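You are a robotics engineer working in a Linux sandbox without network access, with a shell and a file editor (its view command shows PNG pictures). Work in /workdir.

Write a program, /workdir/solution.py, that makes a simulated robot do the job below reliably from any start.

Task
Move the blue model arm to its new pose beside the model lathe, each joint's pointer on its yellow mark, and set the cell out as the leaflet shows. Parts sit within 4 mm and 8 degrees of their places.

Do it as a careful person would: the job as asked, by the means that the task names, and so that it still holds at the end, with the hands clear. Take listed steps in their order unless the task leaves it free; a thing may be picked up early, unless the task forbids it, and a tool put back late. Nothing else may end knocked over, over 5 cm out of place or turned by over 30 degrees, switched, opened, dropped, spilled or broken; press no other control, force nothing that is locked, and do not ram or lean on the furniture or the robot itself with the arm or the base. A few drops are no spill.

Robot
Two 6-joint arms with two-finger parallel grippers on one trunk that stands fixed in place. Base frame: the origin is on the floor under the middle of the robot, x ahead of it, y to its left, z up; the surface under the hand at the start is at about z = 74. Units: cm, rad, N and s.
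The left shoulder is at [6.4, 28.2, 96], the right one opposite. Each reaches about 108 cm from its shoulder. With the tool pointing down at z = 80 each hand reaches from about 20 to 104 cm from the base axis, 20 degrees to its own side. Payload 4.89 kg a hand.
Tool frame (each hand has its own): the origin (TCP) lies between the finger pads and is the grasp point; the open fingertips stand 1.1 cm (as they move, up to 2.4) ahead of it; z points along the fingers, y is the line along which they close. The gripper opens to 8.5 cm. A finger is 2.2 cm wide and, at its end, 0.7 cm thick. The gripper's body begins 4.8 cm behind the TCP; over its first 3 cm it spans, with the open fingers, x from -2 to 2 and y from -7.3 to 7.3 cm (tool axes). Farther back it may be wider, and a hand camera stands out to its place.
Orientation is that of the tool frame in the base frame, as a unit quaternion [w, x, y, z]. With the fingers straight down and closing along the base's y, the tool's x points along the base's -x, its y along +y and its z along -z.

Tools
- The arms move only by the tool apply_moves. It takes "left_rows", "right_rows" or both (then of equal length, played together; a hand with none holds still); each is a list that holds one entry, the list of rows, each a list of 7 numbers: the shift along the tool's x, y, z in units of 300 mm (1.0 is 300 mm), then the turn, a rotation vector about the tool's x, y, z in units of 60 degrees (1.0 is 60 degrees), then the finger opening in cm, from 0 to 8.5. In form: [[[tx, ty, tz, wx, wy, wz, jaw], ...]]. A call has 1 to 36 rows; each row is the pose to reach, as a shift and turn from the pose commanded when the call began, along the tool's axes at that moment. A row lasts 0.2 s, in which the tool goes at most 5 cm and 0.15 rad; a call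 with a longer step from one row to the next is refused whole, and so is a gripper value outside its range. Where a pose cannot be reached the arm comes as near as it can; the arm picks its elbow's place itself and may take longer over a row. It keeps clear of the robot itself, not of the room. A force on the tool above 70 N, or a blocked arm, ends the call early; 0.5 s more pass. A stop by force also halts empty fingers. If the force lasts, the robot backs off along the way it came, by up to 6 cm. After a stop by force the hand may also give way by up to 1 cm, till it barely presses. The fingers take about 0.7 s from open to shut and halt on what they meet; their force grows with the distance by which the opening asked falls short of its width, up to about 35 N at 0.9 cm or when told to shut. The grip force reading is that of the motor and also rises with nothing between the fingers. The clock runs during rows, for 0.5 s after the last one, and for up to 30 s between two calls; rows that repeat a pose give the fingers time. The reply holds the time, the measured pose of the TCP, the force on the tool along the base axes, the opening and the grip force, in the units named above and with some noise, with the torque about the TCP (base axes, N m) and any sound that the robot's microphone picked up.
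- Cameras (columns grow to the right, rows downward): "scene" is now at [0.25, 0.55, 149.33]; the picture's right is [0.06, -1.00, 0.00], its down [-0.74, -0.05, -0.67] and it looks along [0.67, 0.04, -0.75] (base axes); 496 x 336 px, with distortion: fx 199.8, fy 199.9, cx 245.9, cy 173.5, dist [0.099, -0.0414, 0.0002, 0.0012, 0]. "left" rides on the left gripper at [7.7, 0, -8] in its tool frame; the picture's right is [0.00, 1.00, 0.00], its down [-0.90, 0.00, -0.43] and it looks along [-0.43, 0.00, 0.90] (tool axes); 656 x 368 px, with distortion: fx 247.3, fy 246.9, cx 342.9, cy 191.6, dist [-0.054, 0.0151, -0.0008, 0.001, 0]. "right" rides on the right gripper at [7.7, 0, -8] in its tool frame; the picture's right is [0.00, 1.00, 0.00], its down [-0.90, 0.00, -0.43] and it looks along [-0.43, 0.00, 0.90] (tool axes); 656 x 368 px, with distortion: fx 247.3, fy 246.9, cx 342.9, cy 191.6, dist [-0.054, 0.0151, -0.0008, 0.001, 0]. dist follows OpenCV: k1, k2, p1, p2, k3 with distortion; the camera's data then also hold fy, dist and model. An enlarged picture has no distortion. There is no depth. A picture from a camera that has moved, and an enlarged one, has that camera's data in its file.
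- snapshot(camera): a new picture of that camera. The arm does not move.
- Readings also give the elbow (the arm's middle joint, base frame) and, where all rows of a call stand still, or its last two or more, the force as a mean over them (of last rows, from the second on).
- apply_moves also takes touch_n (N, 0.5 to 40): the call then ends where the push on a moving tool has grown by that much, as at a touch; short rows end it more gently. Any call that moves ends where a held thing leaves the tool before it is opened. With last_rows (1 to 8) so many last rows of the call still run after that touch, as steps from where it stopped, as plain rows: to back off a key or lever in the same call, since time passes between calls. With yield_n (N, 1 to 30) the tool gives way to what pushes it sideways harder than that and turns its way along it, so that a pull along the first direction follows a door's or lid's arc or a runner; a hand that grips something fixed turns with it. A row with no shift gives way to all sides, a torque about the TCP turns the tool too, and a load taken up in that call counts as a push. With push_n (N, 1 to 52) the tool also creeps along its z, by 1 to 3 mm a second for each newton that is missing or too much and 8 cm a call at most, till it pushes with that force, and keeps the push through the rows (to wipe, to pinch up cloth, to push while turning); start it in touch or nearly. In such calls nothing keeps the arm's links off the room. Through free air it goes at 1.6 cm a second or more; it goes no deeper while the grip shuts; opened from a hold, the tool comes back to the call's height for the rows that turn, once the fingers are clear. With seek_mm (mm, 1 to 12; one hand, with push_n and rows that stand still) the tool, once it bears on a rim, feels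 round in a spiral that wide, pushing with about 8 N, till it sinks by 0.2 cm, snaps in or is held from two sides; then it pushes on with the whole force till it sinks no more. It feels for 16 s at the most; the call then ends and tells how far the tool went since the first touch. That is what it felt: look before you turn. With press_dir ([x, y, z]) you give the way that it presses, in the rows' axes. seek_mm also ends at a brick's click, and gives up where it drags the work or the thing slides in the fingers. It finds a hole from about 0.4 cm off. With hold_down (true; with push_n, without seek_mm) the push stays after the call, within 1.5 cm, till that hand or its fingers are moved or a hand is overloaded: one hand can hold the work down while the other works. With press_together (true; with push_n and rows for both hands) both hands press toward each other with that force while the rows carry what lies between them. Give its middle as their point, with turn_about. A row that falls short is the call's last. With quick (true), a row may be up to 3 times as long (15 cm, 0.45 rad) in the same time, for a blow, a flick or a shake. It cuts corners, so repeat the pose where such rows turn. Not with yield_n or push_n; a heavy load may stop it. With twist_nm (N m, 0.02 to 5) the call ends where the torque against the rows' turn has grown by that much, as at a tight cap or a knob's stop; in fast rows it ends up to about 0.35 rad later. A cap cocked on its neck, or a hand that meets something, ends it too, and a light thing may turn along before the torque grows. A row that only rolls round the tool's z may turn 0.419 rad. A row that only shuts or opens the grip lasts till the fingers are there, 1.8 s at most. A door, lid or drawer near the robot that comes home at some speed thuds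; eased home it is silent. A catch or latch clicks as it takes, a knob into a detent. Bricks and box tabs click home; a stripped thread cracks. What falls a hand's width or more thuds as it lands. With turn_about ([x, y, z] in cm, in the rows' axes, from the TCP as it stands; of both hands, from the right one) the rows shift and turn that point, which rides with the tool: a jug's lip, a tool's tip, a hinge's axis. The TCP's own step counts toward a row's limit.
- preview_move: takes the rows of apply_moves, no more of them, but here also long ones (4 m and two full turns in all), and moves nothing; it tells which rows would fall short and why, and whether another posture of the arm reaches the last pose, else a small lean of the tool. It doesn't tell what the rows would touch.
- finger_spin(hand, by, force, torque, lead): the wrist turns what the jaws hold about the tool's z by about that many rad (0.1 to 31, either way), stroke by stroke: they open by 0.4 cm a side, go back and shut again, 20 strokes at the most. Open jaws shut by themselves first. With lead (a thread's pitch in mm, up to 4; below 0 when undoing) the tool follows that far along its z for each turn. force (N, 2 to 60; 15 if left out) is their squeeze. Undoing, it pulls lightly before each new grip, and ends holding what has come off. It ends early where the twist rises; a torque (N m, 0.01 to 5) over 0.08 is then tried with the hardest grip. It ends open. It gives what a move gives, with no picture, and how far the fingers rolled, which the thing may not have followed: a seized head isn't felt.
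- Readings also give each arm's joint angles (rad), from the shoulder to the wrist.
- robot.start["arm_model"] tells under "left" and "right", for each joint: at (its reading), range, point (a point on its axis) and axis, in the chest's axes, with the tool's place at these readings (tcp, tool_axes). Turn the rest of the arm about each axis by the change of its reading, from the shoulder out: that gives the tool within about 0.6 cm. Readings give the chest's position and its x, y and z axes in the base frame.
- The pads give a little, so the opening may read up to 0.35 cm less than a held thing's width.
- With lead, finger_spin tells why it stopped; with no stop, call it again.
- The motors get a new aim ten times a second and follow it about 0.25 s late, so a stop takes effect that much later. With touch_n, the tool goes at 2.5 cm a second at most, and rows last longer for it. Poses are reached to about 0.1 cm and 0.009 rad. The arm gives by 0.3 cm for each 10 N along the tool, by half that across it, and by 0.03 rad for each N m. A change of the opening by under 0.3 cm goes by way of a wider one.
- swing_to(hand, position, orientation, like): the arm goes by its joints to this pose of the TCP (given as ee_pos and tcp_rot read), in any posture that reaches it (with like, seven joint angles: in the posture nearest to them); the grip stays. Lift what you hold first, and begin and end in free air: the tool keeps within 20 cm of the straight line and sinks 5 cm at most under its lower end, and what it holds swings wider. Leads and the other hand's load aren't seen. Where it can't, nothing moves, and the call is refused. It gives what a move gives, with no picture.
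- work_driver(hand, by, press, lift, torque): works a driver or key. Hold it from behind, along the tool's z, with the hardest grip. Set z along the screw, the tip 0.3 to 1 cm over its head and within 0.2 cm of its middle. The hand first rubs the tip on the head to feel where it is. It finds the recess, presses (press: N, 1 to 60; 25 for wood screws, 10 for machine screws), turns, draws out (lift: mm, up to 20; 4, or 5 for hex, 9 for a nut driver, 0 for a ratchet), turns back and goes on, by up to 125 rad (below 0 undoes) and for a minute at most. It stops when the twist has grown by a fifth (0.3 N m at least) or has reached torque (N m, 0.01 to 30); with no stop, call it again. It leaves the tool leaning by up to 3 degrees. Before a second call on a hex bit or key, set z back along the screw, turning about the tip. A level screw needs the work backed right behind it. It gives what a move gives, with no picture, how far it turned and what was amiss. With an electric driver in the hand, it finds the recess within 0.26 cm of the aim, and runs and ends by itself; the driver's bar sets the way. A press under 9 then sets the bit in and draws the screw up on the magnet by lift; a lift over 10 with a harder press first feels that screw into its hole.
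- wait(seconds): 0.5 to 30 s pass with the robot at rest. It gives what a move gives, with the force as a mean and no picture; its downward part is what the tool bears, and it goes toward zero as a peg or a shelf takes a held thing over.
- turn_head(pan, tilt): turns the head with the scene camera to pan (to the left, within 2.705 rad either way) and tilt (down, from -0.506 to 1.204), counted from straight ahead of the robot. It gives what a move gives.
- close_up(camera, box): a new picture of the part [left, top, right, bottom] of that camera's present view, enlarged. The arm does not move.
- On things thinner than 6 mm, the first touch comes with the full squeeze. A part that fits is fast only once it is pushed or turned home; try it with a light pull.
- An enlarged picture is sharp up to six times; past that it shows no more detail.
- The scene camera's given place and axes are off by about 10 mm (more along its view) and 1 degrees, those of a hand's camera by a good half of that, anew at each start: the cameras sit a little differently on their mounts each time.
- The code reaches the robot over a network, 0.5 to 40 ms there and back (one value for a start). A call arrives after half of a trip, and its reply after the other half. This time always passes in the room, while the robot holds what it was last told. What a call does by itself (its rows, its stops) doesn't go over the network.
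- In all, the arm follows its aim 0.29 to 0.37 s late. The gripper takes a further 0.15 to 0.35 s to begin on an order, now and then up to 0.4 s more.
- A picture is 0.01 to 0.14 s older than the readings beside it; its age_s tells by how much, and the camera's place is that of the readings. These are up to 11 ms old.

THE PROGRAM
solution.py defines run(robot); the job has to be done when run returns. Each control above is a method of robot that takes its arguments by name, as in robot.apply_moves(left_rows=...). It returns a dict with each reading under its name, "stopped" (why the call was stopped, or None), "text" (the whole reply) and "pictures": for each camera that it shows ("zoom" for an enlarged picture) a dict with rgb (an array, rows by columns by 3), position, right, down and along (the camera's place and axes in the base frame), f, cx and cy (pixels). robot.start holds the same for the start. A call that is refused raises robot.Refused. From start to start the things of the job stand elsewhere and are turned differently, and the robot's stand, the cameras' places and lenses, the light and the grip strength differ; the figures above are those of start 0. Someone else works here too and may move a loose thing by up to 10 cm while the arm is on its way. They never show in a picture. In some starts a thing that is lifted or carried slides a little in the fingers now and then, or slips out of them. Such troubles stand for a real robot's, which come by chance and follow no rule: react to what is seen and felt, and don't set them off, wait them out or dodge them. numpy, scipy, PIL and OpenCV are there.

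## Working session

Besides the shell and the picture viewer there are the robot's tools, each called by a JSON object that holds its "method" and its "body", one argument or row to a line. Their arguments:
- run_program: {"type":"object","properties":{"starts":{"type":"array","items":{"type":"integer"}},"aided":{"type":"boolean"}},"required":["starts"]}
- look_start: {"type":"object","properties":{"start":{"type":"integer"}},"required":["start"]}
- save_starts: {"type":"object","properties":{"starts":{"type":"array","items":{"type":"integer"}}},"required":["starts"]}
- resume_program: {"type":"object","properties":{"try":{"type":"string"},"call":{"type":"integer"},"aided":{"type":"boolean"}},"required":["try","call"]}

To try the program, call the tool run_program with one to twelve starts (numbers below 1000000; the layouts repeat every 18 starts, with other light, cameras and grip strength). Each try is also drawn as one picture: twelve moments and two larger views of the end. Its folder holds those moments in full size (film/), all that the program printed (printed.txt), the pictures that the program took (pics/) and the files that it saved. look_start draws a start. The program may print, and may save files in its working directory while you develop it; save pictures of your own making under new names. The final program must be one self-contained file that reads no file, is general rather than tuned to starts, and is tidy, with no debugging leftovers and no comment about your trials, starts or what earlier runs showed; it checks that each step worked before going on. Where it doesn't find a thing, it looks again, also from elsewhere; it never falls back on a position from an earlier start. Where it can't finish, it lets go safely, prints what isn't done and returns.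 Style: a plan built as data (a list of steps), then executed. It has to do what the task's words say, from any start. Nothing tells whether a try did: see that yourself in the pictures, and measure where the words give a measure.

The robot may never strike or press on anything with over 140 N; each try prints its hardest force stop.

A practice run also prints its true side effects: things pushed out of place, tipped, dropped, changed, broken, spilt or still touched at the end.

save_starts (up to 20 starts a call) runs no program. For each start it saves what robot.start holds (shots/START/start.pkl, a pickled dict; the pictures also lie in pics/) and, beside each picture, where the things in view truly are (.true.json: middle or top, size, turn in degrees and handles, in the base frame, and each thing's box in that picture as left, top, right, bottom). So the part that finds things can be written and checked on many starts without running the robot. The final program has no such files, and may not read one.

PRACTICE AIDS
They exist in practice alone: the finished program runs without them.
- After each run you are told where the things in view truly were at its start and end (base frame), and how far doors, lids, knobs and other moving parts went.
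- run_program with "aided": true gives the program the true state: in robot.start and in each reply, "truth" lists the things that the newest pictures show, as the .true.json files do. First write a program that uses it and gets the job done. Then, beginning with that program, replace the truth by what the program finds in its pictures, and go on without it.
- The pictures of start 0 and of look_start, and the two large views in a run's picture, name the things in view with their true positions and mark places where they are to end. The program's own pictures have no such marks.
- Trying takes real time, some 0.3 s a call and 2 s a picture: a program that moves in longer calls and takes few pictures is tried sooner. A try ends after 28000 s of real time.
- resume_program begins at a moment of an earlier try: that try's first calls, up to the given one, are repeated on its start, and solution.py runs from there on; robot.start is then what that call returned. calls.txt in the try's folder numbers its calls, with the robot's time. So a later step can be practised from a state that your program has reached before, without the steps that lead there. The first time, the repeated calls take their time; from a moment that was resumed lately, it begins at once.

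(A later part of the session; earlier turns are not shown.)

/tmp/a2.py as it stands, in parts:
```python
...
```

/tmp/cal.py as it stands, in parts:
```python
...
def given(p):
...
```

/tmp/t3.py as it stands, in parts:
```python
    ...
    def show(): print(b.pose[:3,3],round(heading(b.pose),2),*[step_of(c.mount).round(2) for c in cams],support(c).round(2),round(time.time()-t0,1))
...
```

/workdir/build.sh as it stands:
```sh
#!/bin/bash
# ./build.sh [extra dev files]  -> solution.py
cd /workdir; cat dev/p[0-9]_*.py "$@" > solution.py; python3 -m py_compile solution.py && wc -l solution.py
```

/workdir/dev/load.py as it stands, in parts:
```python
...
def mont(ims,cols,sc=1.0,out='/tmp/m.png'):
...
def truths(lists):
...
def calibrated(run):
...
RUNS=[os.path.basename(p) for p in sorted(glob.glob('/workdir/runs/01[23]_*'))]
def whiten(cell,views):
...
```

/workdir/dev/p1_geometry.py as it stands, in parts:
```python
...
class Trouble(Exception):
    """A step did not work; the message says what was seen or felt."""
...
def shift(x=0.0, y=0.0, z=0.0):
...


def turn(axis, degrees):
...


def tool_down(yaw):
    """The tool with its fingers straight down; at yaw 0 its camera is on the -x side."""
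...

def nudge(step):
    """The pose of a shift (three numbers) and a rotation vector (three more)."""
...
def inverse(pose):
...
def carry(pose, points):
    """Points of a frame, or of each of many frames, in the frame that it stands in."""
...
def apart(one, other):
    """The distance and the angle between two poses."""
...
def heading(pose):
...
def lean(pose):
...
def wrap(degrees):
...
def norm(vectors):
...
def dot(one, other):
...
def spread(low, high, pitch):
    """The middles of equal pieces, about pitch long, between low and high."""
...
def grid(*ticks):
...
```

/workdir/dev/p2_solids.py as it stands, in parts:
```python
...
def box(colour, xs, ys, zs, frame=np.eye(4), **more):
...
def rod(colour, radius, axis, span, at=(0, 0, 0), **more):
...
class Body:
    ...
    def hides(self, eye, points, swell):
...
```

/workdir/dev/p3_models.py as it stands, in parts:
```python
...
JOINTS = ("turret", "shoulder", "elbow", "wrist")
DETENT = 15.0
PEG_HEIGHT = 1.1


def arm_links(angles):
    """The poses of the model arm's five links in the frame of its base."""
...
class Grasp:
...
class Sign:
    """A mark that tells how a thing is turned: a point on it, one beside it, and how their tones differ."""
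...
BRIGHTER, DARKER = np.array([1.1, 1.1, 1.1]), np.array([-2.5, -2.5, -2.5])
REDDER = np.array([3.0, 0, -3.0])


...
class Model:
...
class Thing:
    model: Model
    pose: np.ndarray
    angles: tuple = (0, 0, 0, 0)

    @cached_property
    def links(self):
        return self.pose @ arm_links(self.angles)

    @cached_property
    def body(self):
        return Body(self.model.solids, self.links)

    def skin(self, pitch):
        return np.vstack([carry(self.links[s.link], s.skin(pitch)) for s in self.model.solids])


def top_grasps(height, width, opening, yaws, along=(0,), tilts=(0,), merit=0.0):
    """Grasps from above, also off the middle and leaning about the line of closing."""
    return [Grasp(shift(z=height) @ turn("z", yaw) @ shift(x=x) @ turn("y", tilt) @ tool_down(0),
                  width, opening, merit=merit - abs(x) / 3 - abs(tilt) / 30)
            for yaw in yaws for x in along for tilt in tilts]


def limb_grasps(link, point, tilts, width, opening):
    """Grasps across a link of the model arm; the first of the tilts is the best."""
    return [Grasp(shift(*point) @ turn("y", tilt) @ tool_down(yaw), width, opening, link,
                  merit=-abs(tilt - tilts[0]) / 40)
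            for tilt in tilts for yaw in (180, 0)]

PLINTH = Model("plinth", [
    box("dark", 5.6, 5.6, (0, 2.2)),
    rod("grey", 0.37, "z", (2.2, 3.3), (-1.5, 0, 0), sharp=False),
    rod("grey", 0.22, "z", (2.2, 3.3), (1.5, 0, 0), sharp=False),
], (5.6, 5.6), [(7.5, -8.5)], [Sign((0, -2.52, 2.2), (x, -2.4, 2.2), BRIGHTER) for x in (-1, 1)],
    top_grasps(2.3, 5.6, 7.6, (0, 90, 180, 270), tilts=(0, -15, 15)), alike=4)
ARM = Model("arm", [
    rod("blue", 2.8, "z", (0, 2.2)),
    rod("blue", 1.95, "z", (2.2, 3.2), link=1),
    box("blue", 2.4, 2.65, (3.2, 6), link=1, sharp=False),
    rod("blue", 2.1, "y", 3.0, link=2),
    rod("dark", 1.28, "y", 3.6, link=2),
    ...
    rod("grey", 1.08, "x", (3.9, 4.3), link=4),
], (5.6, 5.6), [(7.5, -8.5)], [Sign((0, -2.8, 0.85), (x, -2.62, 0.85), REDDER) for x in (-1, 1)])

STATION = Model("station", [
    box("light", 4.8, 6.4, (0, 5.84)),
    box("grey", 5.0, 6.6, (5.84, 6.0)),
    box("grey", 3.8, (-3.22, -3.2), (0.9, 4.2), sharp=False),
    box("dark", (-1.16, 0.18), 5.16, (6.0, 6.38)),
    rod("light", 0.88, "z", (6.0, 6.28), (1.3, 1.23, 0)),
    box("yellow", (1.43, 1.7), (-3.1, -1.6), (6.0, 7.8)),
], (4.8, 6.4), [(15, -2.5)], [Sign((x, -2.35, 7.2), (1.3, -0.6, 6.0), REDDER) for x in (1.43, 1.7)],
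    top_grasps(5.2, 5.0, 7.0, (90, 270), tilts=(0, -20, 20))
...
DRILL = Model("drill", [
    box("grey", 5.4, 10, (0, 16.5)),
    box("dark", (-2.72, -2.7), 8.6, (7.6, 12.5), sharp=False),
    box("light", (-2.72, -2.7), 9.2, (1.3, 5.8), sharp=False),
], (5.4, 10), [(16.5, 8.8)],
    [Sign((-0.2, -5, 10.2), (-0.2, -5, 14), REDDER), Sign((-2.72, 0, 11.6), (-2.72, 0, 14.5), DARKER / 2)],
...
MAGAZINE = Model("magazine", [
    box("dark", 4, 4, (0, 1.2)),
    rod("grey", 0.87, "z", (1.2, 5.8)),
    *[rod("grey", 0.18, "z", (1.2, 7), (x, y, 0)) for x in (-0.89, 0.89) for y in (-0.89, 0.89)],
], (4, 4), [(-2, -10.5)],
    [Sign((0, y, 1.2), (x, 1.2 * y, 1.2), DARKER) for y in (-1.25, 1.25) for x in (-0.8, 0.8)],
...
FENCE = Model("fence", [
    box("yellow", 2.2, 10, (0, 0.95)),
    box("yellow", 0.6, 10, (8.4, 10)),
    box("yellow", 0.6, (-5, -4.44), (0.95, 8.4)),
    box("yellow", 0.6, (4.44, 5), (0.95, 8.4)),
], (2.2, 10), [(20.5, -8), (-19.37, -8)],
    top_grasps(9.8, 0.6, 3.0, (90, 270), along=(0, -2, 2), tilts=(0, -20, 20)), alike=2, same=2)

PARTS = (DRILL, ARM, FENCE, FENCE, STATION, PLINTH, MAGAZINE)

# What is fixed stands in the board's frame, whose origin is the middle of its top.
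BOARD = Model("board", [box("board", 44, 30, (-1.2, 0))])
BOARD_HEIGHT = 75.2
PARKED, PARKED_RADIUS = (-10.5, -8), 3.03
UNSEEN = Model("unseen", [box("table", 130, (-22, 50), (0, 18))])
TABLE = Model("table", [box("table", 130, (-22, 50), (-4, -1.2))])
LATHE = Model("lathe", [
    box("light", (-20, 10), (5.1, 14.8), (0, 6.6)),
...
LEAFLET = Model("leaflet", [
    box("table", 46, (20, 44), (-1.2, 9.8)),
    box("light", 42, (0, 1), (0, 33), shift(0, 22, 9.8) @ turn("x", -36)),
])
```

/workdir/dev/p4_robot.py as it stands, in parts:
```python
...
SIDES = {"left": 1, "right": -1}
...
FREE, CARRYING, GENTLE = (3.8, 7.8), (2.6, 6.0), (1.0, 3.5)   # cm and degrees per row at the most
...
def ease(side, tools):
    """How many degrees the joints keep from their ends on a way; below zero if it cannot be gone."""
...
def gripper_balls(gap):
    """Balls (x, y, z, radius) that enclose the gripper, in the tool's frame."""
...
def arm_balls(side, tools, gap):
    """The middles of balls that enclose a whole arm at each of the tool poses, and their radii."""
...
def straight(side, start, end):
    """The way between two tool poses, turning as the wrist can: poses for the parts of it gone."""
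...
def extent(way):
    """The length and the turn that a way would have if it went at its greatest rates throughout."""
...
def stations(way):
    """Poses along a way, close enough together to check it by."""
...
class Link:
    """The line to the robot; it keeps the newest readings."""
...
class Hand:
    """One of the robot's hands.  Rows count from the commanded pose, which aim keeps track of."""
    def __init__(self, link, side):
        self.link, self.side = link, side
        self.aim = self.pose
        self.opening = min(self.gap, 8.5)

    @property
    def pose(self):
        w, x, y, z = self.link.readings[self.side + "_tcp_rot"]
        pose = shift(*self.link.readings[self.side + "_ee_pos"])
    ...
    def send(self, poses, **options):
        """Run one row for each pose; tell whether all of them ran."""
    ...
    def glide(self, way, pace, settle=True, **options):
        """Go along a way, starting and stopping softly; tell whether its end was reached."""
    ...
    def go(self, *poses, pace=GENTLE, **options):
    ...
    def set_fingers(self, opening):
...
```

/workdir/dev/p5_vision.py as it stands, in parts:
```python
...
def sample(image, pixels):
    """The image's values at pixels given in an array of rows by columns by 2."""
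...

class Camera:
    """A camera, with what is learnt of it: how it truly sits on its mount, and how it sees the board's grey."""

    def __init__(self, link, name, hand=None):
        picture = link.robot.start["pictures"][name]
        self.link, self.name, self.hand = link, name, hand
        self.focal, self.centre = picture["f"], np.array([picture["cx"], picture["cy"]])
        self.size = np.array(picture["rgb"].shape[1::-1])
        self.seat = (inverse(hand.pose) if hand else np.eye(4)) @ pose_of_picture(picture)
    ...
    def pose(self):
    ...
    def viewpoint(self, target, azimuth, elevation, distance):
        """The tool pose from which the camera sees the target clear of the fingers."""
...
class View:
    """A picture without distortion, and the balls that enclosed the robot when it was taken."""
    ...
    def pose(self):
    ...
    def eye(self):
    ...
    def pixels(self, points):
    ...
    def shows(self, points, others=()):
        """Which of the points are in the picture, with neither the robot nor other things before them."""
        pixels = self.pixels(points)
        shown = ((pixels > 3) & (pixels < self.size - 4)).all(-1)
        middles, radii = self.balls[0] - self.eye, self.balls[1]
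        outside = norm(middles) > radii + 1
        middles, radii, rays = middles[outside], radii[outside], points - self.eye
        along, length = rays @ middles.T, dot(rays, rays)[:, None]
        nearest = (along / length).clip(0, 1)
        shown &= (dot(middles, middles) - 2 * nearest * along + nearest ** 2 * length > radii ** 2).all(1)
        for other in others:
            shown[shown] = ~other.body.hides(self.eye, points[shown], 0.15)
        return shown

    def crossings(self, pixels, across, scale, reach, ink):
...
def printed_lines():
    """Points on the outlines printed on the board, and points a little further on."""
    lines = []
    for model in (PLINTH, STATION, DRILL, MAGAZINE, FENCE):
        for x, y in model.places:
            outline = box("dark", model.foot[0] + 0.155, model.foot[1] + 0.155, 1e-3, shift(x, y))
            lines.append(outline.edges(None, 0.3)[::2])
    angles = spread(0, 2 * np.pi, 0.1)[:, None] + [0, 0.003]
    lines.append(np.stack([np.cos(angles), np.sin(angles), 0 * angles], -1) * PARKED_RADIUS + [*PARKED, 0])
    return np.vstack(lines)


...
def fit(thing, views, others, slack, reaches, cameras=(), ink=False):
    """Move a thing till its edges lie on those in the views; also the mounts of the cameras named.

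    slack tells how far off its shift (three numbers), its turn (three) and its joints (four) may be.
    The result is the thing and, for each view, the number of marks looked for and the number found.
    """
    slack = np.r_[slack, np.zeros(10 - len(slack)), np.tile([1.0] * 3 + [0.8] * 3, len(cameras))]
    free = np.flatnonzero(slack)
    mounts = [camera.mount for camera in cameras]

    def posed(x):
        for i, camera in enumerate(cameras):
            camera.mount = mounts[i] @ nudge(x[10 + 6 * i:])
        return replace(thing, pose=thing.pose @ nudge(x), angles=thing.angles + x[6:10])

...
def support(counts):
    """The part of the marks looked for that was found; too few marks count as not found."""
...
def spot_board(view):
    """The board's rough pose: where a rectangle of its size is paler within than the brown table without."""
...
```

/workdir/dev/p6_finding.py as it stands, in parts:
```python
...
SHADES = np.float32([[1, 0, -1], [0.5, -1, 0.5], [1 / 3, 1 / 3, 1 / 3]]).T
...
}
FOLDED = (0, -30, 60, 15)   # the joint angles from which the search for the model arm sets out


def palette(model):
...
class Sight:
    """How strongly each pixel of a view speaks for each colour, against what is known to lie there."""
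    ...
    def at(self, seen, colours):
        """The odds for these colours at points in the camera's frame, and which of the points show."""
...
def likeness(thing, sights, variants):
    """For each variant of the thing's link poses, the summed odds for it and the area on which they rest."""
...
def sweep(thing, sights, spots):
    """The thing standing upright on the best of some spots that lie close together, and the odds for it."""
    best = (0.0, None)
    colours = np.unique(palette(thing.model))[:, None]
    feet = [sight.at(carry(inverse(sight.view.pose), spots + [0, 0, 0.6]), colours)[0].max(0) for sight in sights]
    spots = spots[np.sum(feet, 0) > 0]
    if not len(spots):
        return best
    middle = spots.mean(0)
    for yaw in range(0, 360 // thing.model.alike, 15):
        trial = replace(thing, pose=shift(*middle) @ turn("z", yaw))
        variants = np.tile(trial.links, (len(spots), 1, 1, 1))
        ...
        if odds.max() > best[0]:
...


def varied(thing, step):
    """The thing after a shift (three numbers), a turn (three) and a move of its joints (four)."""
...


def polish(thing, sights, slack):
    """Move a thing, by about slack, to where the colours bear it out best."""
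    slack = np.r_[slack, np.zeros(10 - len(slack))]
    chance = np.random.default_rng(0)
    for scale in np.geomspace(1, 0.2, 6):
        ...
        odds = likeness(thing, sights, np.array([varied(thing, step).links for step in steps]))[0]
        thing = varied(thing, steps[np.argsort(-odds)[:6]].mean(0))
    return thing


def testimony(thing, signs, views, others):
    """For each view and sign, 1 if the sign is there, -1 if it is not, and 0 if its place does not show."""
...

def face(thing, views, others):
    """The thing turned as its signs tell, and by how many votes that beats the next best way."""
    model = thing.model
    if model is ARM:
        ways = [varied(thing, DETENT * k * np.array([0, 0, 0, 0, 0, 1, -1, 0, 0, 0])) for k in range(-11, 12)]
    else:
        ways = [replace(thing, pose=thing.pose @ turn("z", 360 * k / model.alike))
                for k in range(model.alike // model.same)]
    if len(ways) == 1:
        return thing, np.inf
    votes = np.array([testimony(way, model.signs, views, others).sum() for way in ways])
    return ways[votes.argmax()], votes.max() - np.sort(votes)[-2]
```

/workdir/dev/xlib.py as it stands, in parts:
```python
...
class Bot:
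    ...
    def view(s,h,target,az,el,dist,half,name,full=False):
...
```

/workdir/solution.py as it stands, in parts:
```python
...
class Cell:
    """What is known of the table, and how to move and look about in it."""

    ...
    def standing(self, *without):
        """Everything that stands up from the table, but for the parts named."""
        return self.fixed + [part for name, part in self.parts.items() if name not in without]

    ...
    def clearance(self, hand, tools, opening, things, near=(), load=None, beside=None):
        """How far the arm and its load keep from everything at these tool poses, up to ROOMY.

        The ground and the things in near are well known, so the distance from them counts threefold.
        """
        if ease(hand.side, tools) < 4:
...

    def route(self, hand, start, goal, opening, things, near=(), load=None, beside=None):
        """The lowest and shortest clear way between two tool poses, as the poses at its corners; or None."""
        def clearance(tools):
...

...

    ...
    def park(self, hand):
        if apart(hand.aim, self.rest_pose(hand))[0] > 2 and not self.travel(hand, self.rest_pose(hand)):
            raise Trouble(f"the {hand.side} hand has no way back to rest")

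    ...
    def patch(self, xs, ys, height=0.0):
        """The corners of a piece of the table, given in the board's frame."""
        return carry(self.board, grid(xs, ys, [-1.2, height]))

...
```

```bash
cd /workdir
python3 - <<'E'
p='/workdir/dev/p6_finding.py'; s=open(p).read()
s=s.replace('''    colours = np.unique(palette(thing.model))[:, None]
    feet = [sight.at(carry(inverse(sight.view.pose), spots + [0, 0, 0.6]), colours)[0].max(0) for sight in sights]
''','''    colour = palette(thing.model)[0]
    feet = [sight.at(carry(inverse(sight.view.pose), spots + [0, 0, 0.6]), colour)[0] for sight in sights]
''')
a=s.index('def face(')
s=s[:a]+'''def face(thing, views, others):
    """The thing turned as its signs tell, and whether they leave no doubt."""
    model = thing.model
    if model is ARM:
        ways = [varied(thing, np.array([0, 0, 0, 0, 0, 1, -1, 0, 0, 0]) * wrap(DETENT * k)) for k in range(24)]
    else:
        ways = [replace(thing, pose=thing.pose @ turn("z", 360 * k / model.alike))
                for k in range(model.alike // model.same)]
    if len(ways) == 1:
        return thing, True
    votes = np.array([testimony(way, model.signs, views, others).sum() for way in ways])
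    plain = votes.max() > 0.5 and votes.max() - np.median(votes) > 1
    return ways[votes.argmax() if plain or model is not ARM else 0], plain


def read_dial(arm, joint, views, others):
    """The angle of the detent at which a joint's yellow mark stands, or None if the views do not show it plainly."""
    def spot(angle, side):
        angles = np.eye(4)[joint] * angle
        links = arm_links(angles)
        return carry(inverse(links[joint]) @ links[joint + 1], [np.multiply(DIALS[joint], (1, side, 1))])[0]

    angles = np.arange(-180, 180, 2.5)
    signs = [Sign(spot(angle, side), spot(angle + offset, side), YELLOWER, joint)
             for angle in angles for side in (-1, 1) for offset in (-37.5, 37.5)]
    yellow = testimony(arm, signs, views, others).clip(min=0).reshape(len(views), len(angles), -1).sum((0, 2))
    offsets = wrap(angles - angles[yellow.argmax()])
    near = np.abs(offsets) < 20
    if yellow[near].sum() < max(4, 3 * yellow[~near].sum()):
        return None
    angle = angles[yellow.argmax()] + np.average(offsets[near], weights=yellow[near])
    detent = DETENT * round(angle / DETENT)
    if DEBUG: print(joint, angle, yellow[near].sum(), yellow[~near].sum())
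    return detent if abs(angle - detent) < DETENT / 3 else None
'''
open(p,'w').write(s)
p='/workdir/dev/p3_models.py'; s=open(p).read()
s=s.replace('''REDDER = np.array([3.0, 0, -3.0])
''','''REDDER, YELLOWER = np.array([3.0, 0, -3.0]), np.array([0.5, 0.35, -0.85])
''')
s=s.replace('''DETENT = 15.0
''','''DETENT = 15.0
DIALS = ((2.42, 0, 2.2), (0, 1.5, 1.72), (1.42, 1.3, 0), (1.1, 0.95, 0))    # what each pointer points at, on its link
''')
open(p,'w').write(s)
E
cat > /tmp/a3.py <<'E'
exec(open('/workdir/dev/load.py').read()); DEBUG=1
for run in RUNS:
    cell,views=calibrated(run); whiten(cell,views); T=truths([v.truth for v in views]); arm=[t for t in T if t.model is ARM][0]; others=cell.fixed+[t for t in T if t is not arm]
    arm,c=fit(arm,views,others,[1,1,.5,5,5,5,0,5,5,8],[.8,.5,.3,.2]); o=[]
    import io,contextlib
    for j in range(4):
        b=io.StringIO()
        with contextlib.redirect_stdout(b): r=read_dial(arm,j,views,others)
        o.append((r,*np.round([float(x) for x in b.getvalue().split()[1:]]).astype(int).tolist()))
    print(run,o,face(arm,views,others)[1])
E
python3 /tmp/a3.py
```

```text
012_start0 [(None,), (None,), (None,), (None,)] True
012_start5 [(None,), (None,), (None,), (None,)] False
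013_start19 [(None,), (None,), (None,), (None,)] True
013_start20 [(None,), (None,), (None,), (None,)] False
013_start21 [(None,), (None,), (None,), (None,)] True
013_start24 [(None,), (None,), (15.0, 16, 6, 0), (None, -37, 8, 1)] True
013_start25 [(None,), (None,), (None,), (None,)] True
013_start27 [(None,), (None,), (None,), (None,)] False
013_start29 [(None,), (None,), (None,), (None,)] True
013_start30 [(None,), (None,), (15.0, 15, 5, 0), (None,)] True
013_start32 [(None,), (None,), (None,), (None,)] True
013_start35 [(None,), (None,), (None,), (None,)] False
```

```bash
cd /workdir; cat >> dev/load.py <<'E'
class _Cam:
    def __init__(s,name,mount): s.name=name; s.mount=mount; s.white=np.zeros(3)
def oldviews(run,names):
    cams={'left':_Cam('left',nudge([-.445,-.135,-1.462,.056,.585,.279])),'right':_Cam('right',nudge([-.112,.227,-1.17,.086,.351,-.42]))}; out=[]
    for p in pickle.load(open(glob.glob(f'/workdir/runs/{run}*/pics.pkl')[0],'rb')):
        if p['name'] in names:
            v=View(cams[p['hand']],p,(np.array([[0,0,-999.]]),np.array([1.]))); v.rgb=p['rgb']; v.n=p['name']; out.append(v)
    return out
E
cat > /tmp/a4.py <<'E'
exec(open('/workdir/dev/load.py').read()); DEBUG=1
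views=oldviews('004',['arm_front','arm_front60','arm_top','arm_rear','arm_back','arm_x','arm_nose'])
arm=Thing(ARM,shift(58.85,17.54,75.2)@turn('z',-82.5),np.array(FOLDED,float))
arm,c=fit(arm,views,[],[1,1,.5,5,5,5,0,5,5,8],[.8,.5,.3,.2]); print(arm.angles,support(c),arm.pose[:3,3])
ims=[]
for v in views:
  row=[]
  for j in range(4):
    ang=np.arange(-180,180,1.); rs=np.linspace(.6,1.25,40); best=None
    for side in (-1,1):
        d=np.multiply(DIALS[j],(1,side,1)); k=2 if j==0 else 1
        pts=np.array([[carry(arm.links[j]@inverse(arm_links(np.eye(4)[j]*a)[j])@arm_links(np.eye(4)[j]*a)[j+1],[np.where(np.arange(3)==k,d,d*r)])[0] for a in ang] for r in rs])
        p=pts[24]; sh=v.shows(p)&~arm.body.hides(v.eye,p+.005*(v.eye-p),-.03)
        if best is None or sh.sum()>best[0].sum(): best=(sh,pts)
    im=sample(v.rgb,v.pixels(best[1].reshape(-1,3)).reshape(40,360,2))[...,::-1].copy(); im[24,~best[0]]=(0,0,255); im[:4,::15]=(0,255,0); im[:9,180]=(0,255,0)
    ims.append(im)
mont(ims,4,1.0)
for j in range(4): print(read_dial(arm,j,views,[]))
E
python3 /tmp/a4.py
```

```text
[  0.    -29.823  59.473  16.166] 0.8290833907649897 [58.85  17.539 75.226]
None
1 30.8503473730787 4.420136749744415 0.0
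30.0
2 13.066096368757636 7.913552606105804 0.0
15.0
None
```

View /tmp/m.png

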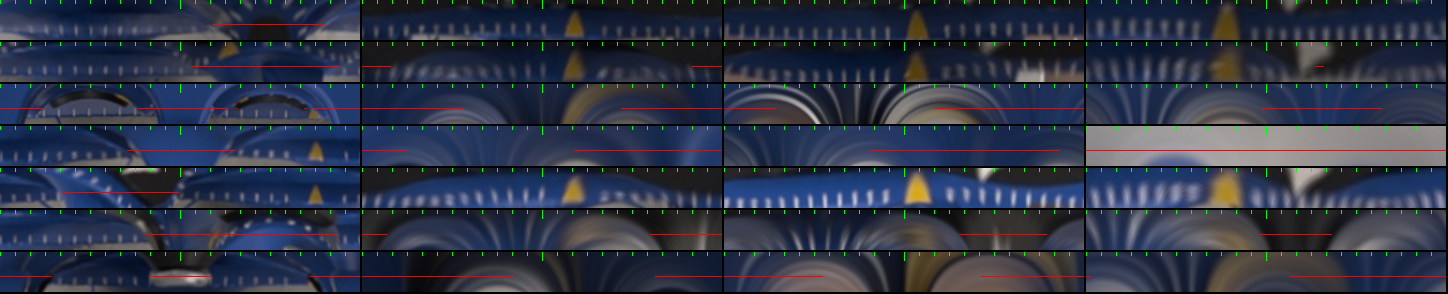

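```bash
cd /workdir; cat > /tmp/a5.py <<'E'
exec(open('/workdir/dev/load.py').read()); DEBUG=1
views=oldviews('004',['arm_front','arm_front60','arm_top','arm_rear','arm_back','arm_x','arm_nose'])
arm=Thing(ARM,shift(58.85,17.54,75.2)@turn('z',-82.5),np.array(FOLDED,float))
arm,c=fit(arm,views,[],[1,1,.5,5,5,5,0,5,5,8],[.8,.5,.3,.2])
ims=[]
for v,j,side in [(oldviews('004',[n])[0],j,s) for n,j,s in [('arm_front_wrist',3,-1),('arm_back',3,1),('arm_front_elbow',2,-1),('arm_front_base',1,-1)]]:
    F=arm.links[j]@inverse(arm_links(np.zeros(4))[j])@arm_links(np.zeros(4))[j+1]; R=[0,2.4,2.0,1.6][j]
    t=np.linspace(-R,R,380); X,Z=np.meshgrid(t,-t); P=np.stack([X,0*X+side*DIALS[j][1],Z],-1)
    im=sample(v.rgb,v.pixels(carry(F,P.reshape(-1,3))).reshape(380,380,2))[...,::-1].copy(); im=np.clip(im*1.6,0,255).astype(np.uint8)
    for a in range(0,360,15):
        u=np.array([np.cos(np.radians(a)),np.sin(np.radians(a))]); cv2.line(im,tuple((189.5+u*168).astype(int).tolist()),tuple((189.5+u*188).astype(int).tolist()),(0,255,0),1)
    cv2.circle(im,(190,190),2,(0,0,255),-1); cv2.circle(im,(190,190),int(190/R*[0,2.1,1.78,1.4][j]),(0,0,255),1)
    ims.append(im)
mont(ims,4,1.0)
print([t for t in json.load(open(glob.glob('/workdir/shots/0/*/*scene.true.json')[0] if glob.glob('/workdir/shots/0/*/*scene.true.json') else glob.glob('/workdir/shots/0/*scene*.true.json')[0])) if 'now' in t][-1])
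E
python3 /tmp/a5.py
```

```text
Traceback (most recent call last):
  File "/tmp/a5.py", line 15, in <module>
    print([t for t in json.load(open(glob.glob('/workdir/shots/0/*/*scene.true.json')[0] if glob.glob('/workdir/shots/0/*/*scene.true.json') else glob.glob('/workdir/shots/0/*scene*.true.json')[0])) if 'now' in t][-1])
          ~~~~~~~~~~~~~~~~~~~~~~~~~~~~~~~~~~~~~~~~~~~~~~~~~~~~~~~~~~~~~~~~~~~~~~~~~~~~~~~~~~~~~~~~~~~~~~~~~~~~~~~~~~~~~~~~~~~~~~~~~~~~~~~~~~~~~~~~~~~~~~~~~~~~~~~~~~~~~~~~~~~~~~~~~~~~~~~~~~~~~~~~~~~~~~~~~~~~~~~~~~~^^^^
IndexError: list index out of range
```

View /tmp/m.png

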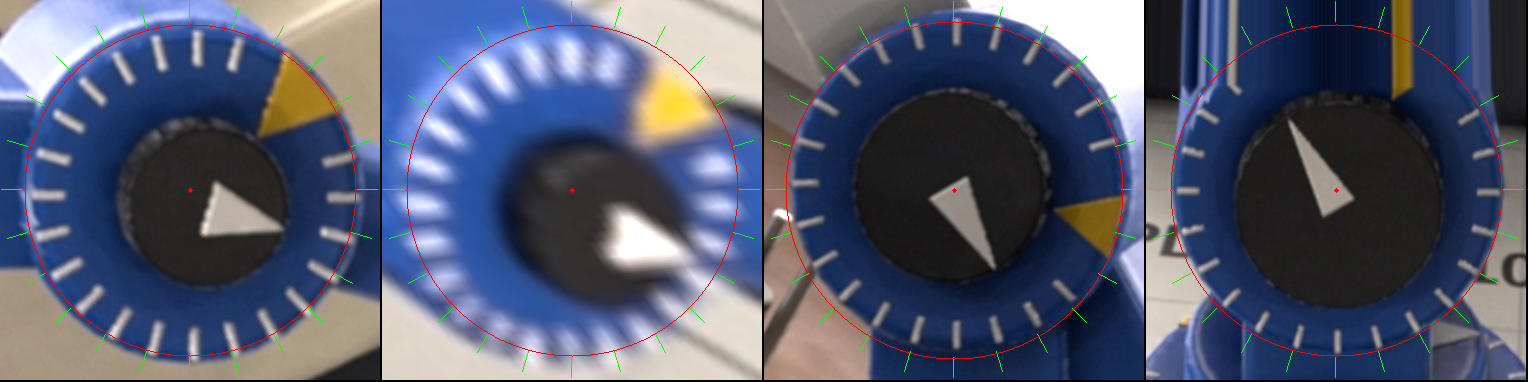

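```bash
cd /workdir; python3 - <<'E'
p='/workdir/dev/p6_finding.py'; s=open(p).read()
a=s.index('def read_dial(')
s=s[:a]+'''def dial_ring(arm, joint, angles):
    """The points that a joint's pointer would point at, at these angles, on either side of the arm."""
    links = np.array([arm_links(np.where(np.arange(4) == joint, angle, arm.angles))[joint + 1] for angle in angles])
    return carry(arm.pose @ links, np.multiply(DIALS[joint], [(1, 1, 1), (1, -1, 1)])).reshape(-1, 3)


def read_dial(arm, joint, view, others):
    """The angle of the detent at which a joint's yellow mark stands, or None if the view does not show it plainly."""
    if joint:
        hub = replace(ARM, solids=[solid for solid in ARM.solids if solid.link == joint + 1][:2])
        arm = replace(fit(replace(arm, model=hub), [view], others, [0.15] * 3, [0.25, 0.15, 0.1])[0], model=ARM)
    angles = np.arange(-180.0, 180)
    points = dial_ring(arm, joint, angles)
    shown = view.shows(points, others) & ~arm.body.hides(view.eye, points + 0.005 * (view.eye - points), -0.03)
    redness = (sample(view.tone, view.pixels(points)[None])[0] - view.camera.white) @ SHADES[:, 0]
    yellow = (shown & (redness > 0.35)).reshape(-1, 2).any(1)
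    if not 6 <= yellow.sum() <= 36:
        return None
    middle = np.exp(1j * np.radians(angles[yellow])).mean()
    angle = np.angle(middle, deg=True)
    detent = DETENT * round(angle / DETENT)
    whole = shown.reshape(-1, 2).any(1)[np.abs(wrap(angles - angle)) < 20].all()
    if DEBUG: print(joint, angle.round(1), yellow.sum(), abs(middle).round(3), whole)
    return detent if whole and abs(middle) > 0.97 and abs(angle - detent) < DETENT / 3 else None
'''
open(p,'w').write(s)
p='/workdir/dev/p3_models.py'; s=open(p).read()
s=s.replace('''REDDER, YELLOWER = np.array([3.0, 0, -3.0]), np.array([0.5, 0.35, -0.85])
''','''REDDER = np.array([3.0, 0, -3.0])
''')
open(p,'w').write(s)
E
cat > /tmp/a4.py <<'E'
exec(open('/workdir/dev/load.py').read()); DEBUG=1
views=oldviews('004',['arm_front','arm_front60','arm_top','arm_rear','arm_back','arm_x','arm_nose'])
arm=Thing(ARM,shift(58.85,17.54,75.2)@turn('z',-82.5),np.array(FOLDED,float))
arm,c=fit(arm,views,[],[1,1,.5,5,5,5,0,5,5,8],[.8,.5,.3,.2])
for v in views+oldviews('004',['arm_front_wrist','arm_front_elbow','arm_back_base','arm_rear_base']):
    v.camera.white=np.array([.1,.05,0]); print(v.n,[read_dial(arm,j,v,[]) for j in range(4)])
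E
python3 /tmp/a4.py
```

```text
1 31.0 11 0.998 True
2 15.0 13 0.998 True
3 -40.0 19 0.995 True
arm_front [None, 30.0, 15.0, -45.0]
1 31.5 12 0.998 True
2 12.0 11 0.998 True
3 -43.5 18 0.996 True
arm_front60 [None, 30.0, 15.0, -45.0]
arm_top [None, None, None, None]
0 136.0 7 0.999 True
arm_rear [135.0, None, None, None]
1 32.0 13 0.998 True
2 16.0 15 0.997 True
3 -42.5 20 0.995 True
arm_back [None, 30.0, 15.0, -45.0]
arm_x [None, None, None, None]
arm_nose [None, None, None, None]
2 15.5 14 0.998 True
arm_front_elbow [None, None, 15.0, None]
1 31.0 13 0.998 True
3 -42.5 20 0.995 True
arm_front_wrist [None, 30.0, None, -45.0]
0 135.5 8 0.999 True
arm_rear_base [135.0, None, None, None]
0 135.0 7 0.999 True
1 31.0 13 0.998 True
arm_back_base [135.0, 30.0, None, None]
```

```bash
cd /workdir; python3 - <<'E'
p='/workdir/dev/p6_finding.py'; s=open(p).read()
s=s.replace('''    if DEBUG: print(joint, angle.round(1), yellow.sum(), abs(middle).round(3), whole)
''','')
s=s.replace('''FOLDED = (0, -30, 60, 15)   # the joint angles from which the search for the model arm sets out
''','')
a=s.index('def varied('); b=s.index('def polish(')
s=s[:a]+s[b:]
s=s.replace('''    slack = np.r_[slack, np.zeros(10 - len(slack))]
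    chance''','''    slack = thing.freedom(slack)
    chance''').replace('varied(thing, step)','thing.varied(step)').replace('varied(thing, steps[','thing.varied(steps[').replace('varied(thing, np.array','thing.varied(np.array')
open(p,'w').write(s)

p='/workdir/dev/p5_vision.py'; s=open(p).read()
s=s.replace('''        shown = ((pixels > 3) & (pixels < self.size - 4)).all(-1)
        middles, radii = self.balls[0] - self.eye, self.balls[1]
        outside = norm(middles) > radii + 1
        middles, radii, rays = middles[outside], radii[outside], points - self.eye
        along, length = rays @ middles.T, dot(rays, rays)[:, None]
        nearest = (along / length).clip(0, 1)
        shown &= (dot(middles, middles) - 2 * nearest * along + nearest ** 2 * length > radii ** 2).all(1)
        for other in others:
            shown[shown] = ~other.body.hides(self.eye, points[shown], 0.15)
        return shown
''','''        return ((pixels > 3) & (pixels < self.size - 4)).all(-1) & in_sight(self.eye, points, self.balls, others)
''')
s=s.replace('''class Camera:''','''def in_sight(eye, points, balls, others):
    """Which of the points have neither one of the balls nor one of the other things between them and the eye."""
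    middles, radii = balls[0] - eye, balls[1]
    outside = norm(middles) > radii + 1
    middles, radii, rays = middles[outside], radii[outside], points - eye
    along, length = rays @ middles.T, dot(rays, rays)[:, None]
    nearest = (along / length).clip(0, 1)
    free = (dot(middles, middles) - 2 * nearest * along + nearest ** 2 * length > radii ** 2).all(1)
    for other in others:
        free[free] = ~other.body.hides(eye, points[free], 0.15)
    return free


class Camera:''')
s=s.replace('''    slack = np.r_[slack, np.zeros(10 - len(slack)), np.tile''','''    slack = np.r_[thing.freedom(slack), np.tile''')
s=s.replace('''        return replace(thing, pose=thing.pose @ nudge(x), angles=thing.angles + x[6:10])''','''        return thing.varied(x)''')
open(p,'w').write(s)

p='/workdir/dev/p3_models.py'; s=open(p).read()
s=s.replace("((2.42, 0, 2.2), (0, 1.5, 1.72), (1.42, 1.3, 0), (1.1, 0.95, 0))","((2.42, 0, 2.2), (0, 1.54, 1.72), (1.42, 1.33, 0), (1.1, 1.0, 0))")
s=s.replace('''DETENT = 15.0
''','''DETENT = 15.0
FOLDED = (0, -30, 60, 15)   # the joint angles from which a search for the model arm sets out
''')
s=s.replace('''    angles: tuple = (0, 0, 0, 0)

''','''    angles: tuple = FOLDED

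''')
s=s.replace('''    def skin(self, pitch):
        return np.vstack([carry(self.links[s.link], s.skin(pitch)) for s in self.model.solids])
''','''    def skin(self, pitch):
        return np.vstack([carry(self.links[s.link], s.skin(pitch)) for s in self.model.solids])

    def varied(self, step):
        """The thing after a shift (three numbers), a turn (three) and a move of its joints (four)."""
        return replace(self, pose=self.pose @ nudge(step), angles=self.angles + step[6:10])

    def freedom(self, slack):
        """How far it may be off in each of those ten ways; only the model arm has joints."""
        slack = slack if self.model.solids[-1].link else slack[:6]
        return np.r_[slack, np.zeros(10 - len(slack))]

    def tool(self, grasp):
        return self.links[grasp.link] @ grasp.tool
''')
s=s.replace('''    rod("grey", 0.37, "z", (2.2, 3.3), (-1.5, 0, 0), sharp=False),
    rod("grey", 0.22, "z", (2.2, 3.3), (1.5, 0, 0), sharp=False),
''','')
s=s.replace('''PLINTH = Model("plinth", [
    box("dark", 5.6, 5.6, (0, 2.2)),
], (5.6, 5.6), [(7.5, -8.5)], [Sign((0, -2.52, 2.2), (x, -2.4, 2.2), BRIGHTER) for x in (-1, 1)],''','''PLINTH = Model("plinth", [
    box("dark", 5.6, 5.6, (0, 2.2)),
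], (5.6, 5.6), [(7.5, -8.5, 0)], [Sign((0, -2.52, 2.2), (x, -2.4, 2.2), BRIGHTER) for x in (-1, 1)],''')
s=s.replace('''], (5.6, 5.6), [(7.5, -8.5)], [Sign((0, -2.8, 0.85), (x, -2.62, 0.85), REDDER) for x in (-1, 1)])
''','''], (5.6, 5.6), [(7.5, -8.5, 2.2)], [Sign((0, -2.8, 0.85), (x, -2.62, 0.85), REDDER) for x in (-1, 1)],
    limb_grasps(2, (0, 0, 5.2), (52, 42, 62, 30, 0, -30, -52), 2.0, 4.5))
BASE_GRASPS = [Grasp(turn("z", yaw) @ shift(0, -0.9, 2.1) @ turn("x", tilt) @ tool_down(90), 5.6, 8.0,
                     merit=-abs(yaw) / 40 - abs(tilt - 50) / 20) for yaw in (0, -15, 15, -30) for tilt in (50, 42, 58)]
FOREARM_GRASPS = limb_grasps(3, (6.0, 0, 0.9), (-25, -35, -15, -45, -55), 1.6, 4.0)
HAND_GRASPS = [replace(grasp, tool=grasp.tool @ shift(z=-1))
               for grasp in limb_grasps(4, (3.5, 0, 0), (-20, -5, -35, 10, 25), 2.1, 4.0)]
''')
s=s.replace('[(15, -2.5)]','[(15, -2.5, 0)]').replace('[(16.5, 8.8)]','[(16.5, 8.8, 0)]').replace('[(-2, -10.5)]','[(-2, -10.5, 0)]').replace('[(20.5, -8), (-19.37, -8)]','[(20.5, -8, 0), (-19.37, -8, 0)]')
s=s.replace('''PARTS = (DRILL, ARM, FENCE, FENCE, STATION, PLINTH, MAGAZINE)
''','''PARTS = {"drill": DRILL, "arm": ARM, "first fence": FENCE, "second fence": FENCE,      # the biggest first
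         "station": STATION, "plinth": PLINTH, "magazine": MAGAZINE}
FLAT_ON_BOARD = (PLINTH, STATION, DRILL, MAGAZINE, FENCE)
''')
s=s.replace('''UNSEEN = Model("unseen", [box("table", 130, (-22, 50), (0, 18))])
''','''TALLEST = 19.0
''')
s=s.replace('''LATHE = Model(''','''PEGS = Model("pegs", [box("grey", 0.8, 0.75 * model.foot[1], (0, PEG_HEIGHT), shift(*place))
                      for model in FLAT_ON_BOARD for place in model.places])
LATHE = Model(''')
open(p,'w').write(s)
p='/workdir/dev/p5_vision.py'; s=open(p).read()
s=s.replace('''    for model in (PLINTH, STATION, DRILL, MAGAZINE, FENCE):
        for x, y in model.places:
            outline = box("dark", model.foot[0] + 0.155, model.foot[1] + 0.155, 1e-3, shift(x, y))''','''    for model in FLAT_ON_BOARD:
        for place in model.places:
            outline = box("dark", model.foot[0] + 0.155, model.foot[1] + 0.155, 1e-3, shift(*place))''')
open(p,'w').write(s)
E
cat > dev/p7_cell.py <<'E'

# ---------------------------------------------------------------- the cell as it is known

ROOMY, TIGHT = 2.5, 0.6     # the clearance that is sought, and the least that will do
OVER_ALL = BOARD_HEIGHT + TALLEST + 4       # at this height the tool passes over any loose part


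class Cell:
    """What is known of the table, and how to move and look about in it."""

    def __init__(self, robot):
        self.link = Link(robot)
        self.hands = [Hand(self.link, side) for side in SIDES]
        self.scene = Camera(self.link, "scene")
        self.cameras = {hand: Camera(self.link, hand.side, hand) for hand in self.hands}
        self.board, self.ground, self.fixed = None, [], []
        self.surveys = 0            # how often the whole table has been looked over
        self.parts = {}             # each part as it was last seen
        self.missing = set(PARTS)   # the parts that have to be looked for
        self.seated = {}            # the place of each part that was seen to sit on its pegs
        self.marks = {}             # the angle of each joint's yellow mark
        self.checked = False

    def set_board(self, pose):
        self.board = pose
        self.ground = [Thing(model, pose) for model in (BOARD, TABLE)]
        self.pegs = Thing(PEGS, pose)
        self.fixed = [Thing(model, pose) for model in (LATHE, LEAFLET)]

    def other(self, hand):
        return self.hands[1 - self.hands.index(hand)]

    def nearer(self, point):
        return self.hands[0 if point[1] > 0 else 1]

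    def standing(self, *without):
        """Everything that stands up from the table, but for the parts named."""
        return self.fixed + [part for name, part in self.parts.items() if name not in without]

    def spots(self, xs, ys):
        """The points of the table and the board at these x and y of the board's frame, where a part can stand."""
        spots = grid(xs, ys, [-1.2])
        spots[(np.abs(spots[:, :2]) < (22, 15)).all(1), 2] = 0
        spots = carry(self.board, spots[(np.abs(spots[:, 0]) < 64) & (spots[:, 1] > -22)])
        for thing in self.fixed:
            spots = spots[~thing.body.hides(self.board[:3, 3] + [0, 0, 1e4], spots + [0, 0, 0.5], 0.5)]
        return spots

    def patch(self, xs, ys, height=0.0):
        """The corners of a piece of the table, given in the board's frame."""
        return carry(self.board, grid(xs, ys, [-1.2, height]))

    def on_board(self, pose):
        return inverse(self.board) @ pose

    # -- moving

    def clearance(self, hand, tools, opening, things, near=(), load=None):
        """How far the arm and its load keep from everything at these tool poses, up to ROOMY.

        The ground and the things in near are well known, so the distance from them counts threefold.
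        """
        if ease(hand.side, tools) < 4:
            return -np.inf
        middles, radii = arm_balls(hand.side, tools, opening)
        middles, radii = middles.reshape(-1, 3), np.tile(radii, len(tools))
        least = 3 * min(thing.body.clearance(middles, radii, ROOMY / 3) for thing in (*self.ground, self.pegs, *near))
        if load is not None:
            middles = np.vstack([middles, carry(tools, load).reshape(-1, 3)])
            radii = np.r_[radii, np.zeros(len(tools) * len(load))]
        for thing in things:
            if least > 0:
                least = thing.body.clearance(middles, radii, least)
        if least > 0:
            others, sizes = self.other(hand).balls()
            least = min(least, (cdist(middles, others) - sizes - radii[:, None]).min() - 1)
        return least

    def route(self, hand, start, goal, opening, things, load=None, lowest=0.0):
        """The lowest and shortest clear way between two tool poses, as the poses at its corners; or None."""
        def clearance(tools):
            return self.clearance(hand, tools, opening, things, load=load)

        def raised(pose, height):
            return shift(z=max(0, height - pose[2, 3])) @ pose

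        def leg(one, other):
            key = (one.tobytes(), other.tobytes())
            if key not in legs:
                legs[key] = clearance(stations(straight(hand.side, one, other)))
            return legs[key]

        wanted = min(clearance(start[None]), clearance(goal[None])) - 0.1
        legs, options = {}, []
        for height in max(lowest, min(start[2, 3], goal[2, 3])) + np.array([0, 2, 5, 8, 12, 16, 20, 25, 32]):
            first, last = raised(start, height), raised(goal, height)
            middle = straight(hand.side, first, last)([0.5])[0]
            climb = (first[2, 3] - start[2, 3]) + (last[2, 3] - goal[2, 3])
            vias = [[]] + [[shift(x, y) @ middle] for x, y in grid(*[[-20, -12, -6, 0, 6, 12, 20]] * 2) if x or y]
            for via in vias:
                corners = [start, first, *via, last, goal]
                length = norm(np.diff([pose[:3, 3] for pose in corners], axis=0)).sum()
                options.append((length + (4 * climb if load is not None else 0) + 5 * len(via), corners))
        best = (min(TIGHT, wanted), None)
        for _, corners in sorted(options, key=lambda option: option[0]) if wanted > -1 else ():
            corners = [pose for pose, before in zip(corners, [None, *corners]) if not np.array_equal(pose, before)]
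            least = ROOMY
            for one, other in zip(corners, corners[1:]):
                least = min(least, leg(one, other)) if least > best[0] else least
            if least > best[0]:
                best = (least, corners[1:])
            if least >= min(wanted, 0.8 * ROOMY):
                break
        return best[1]

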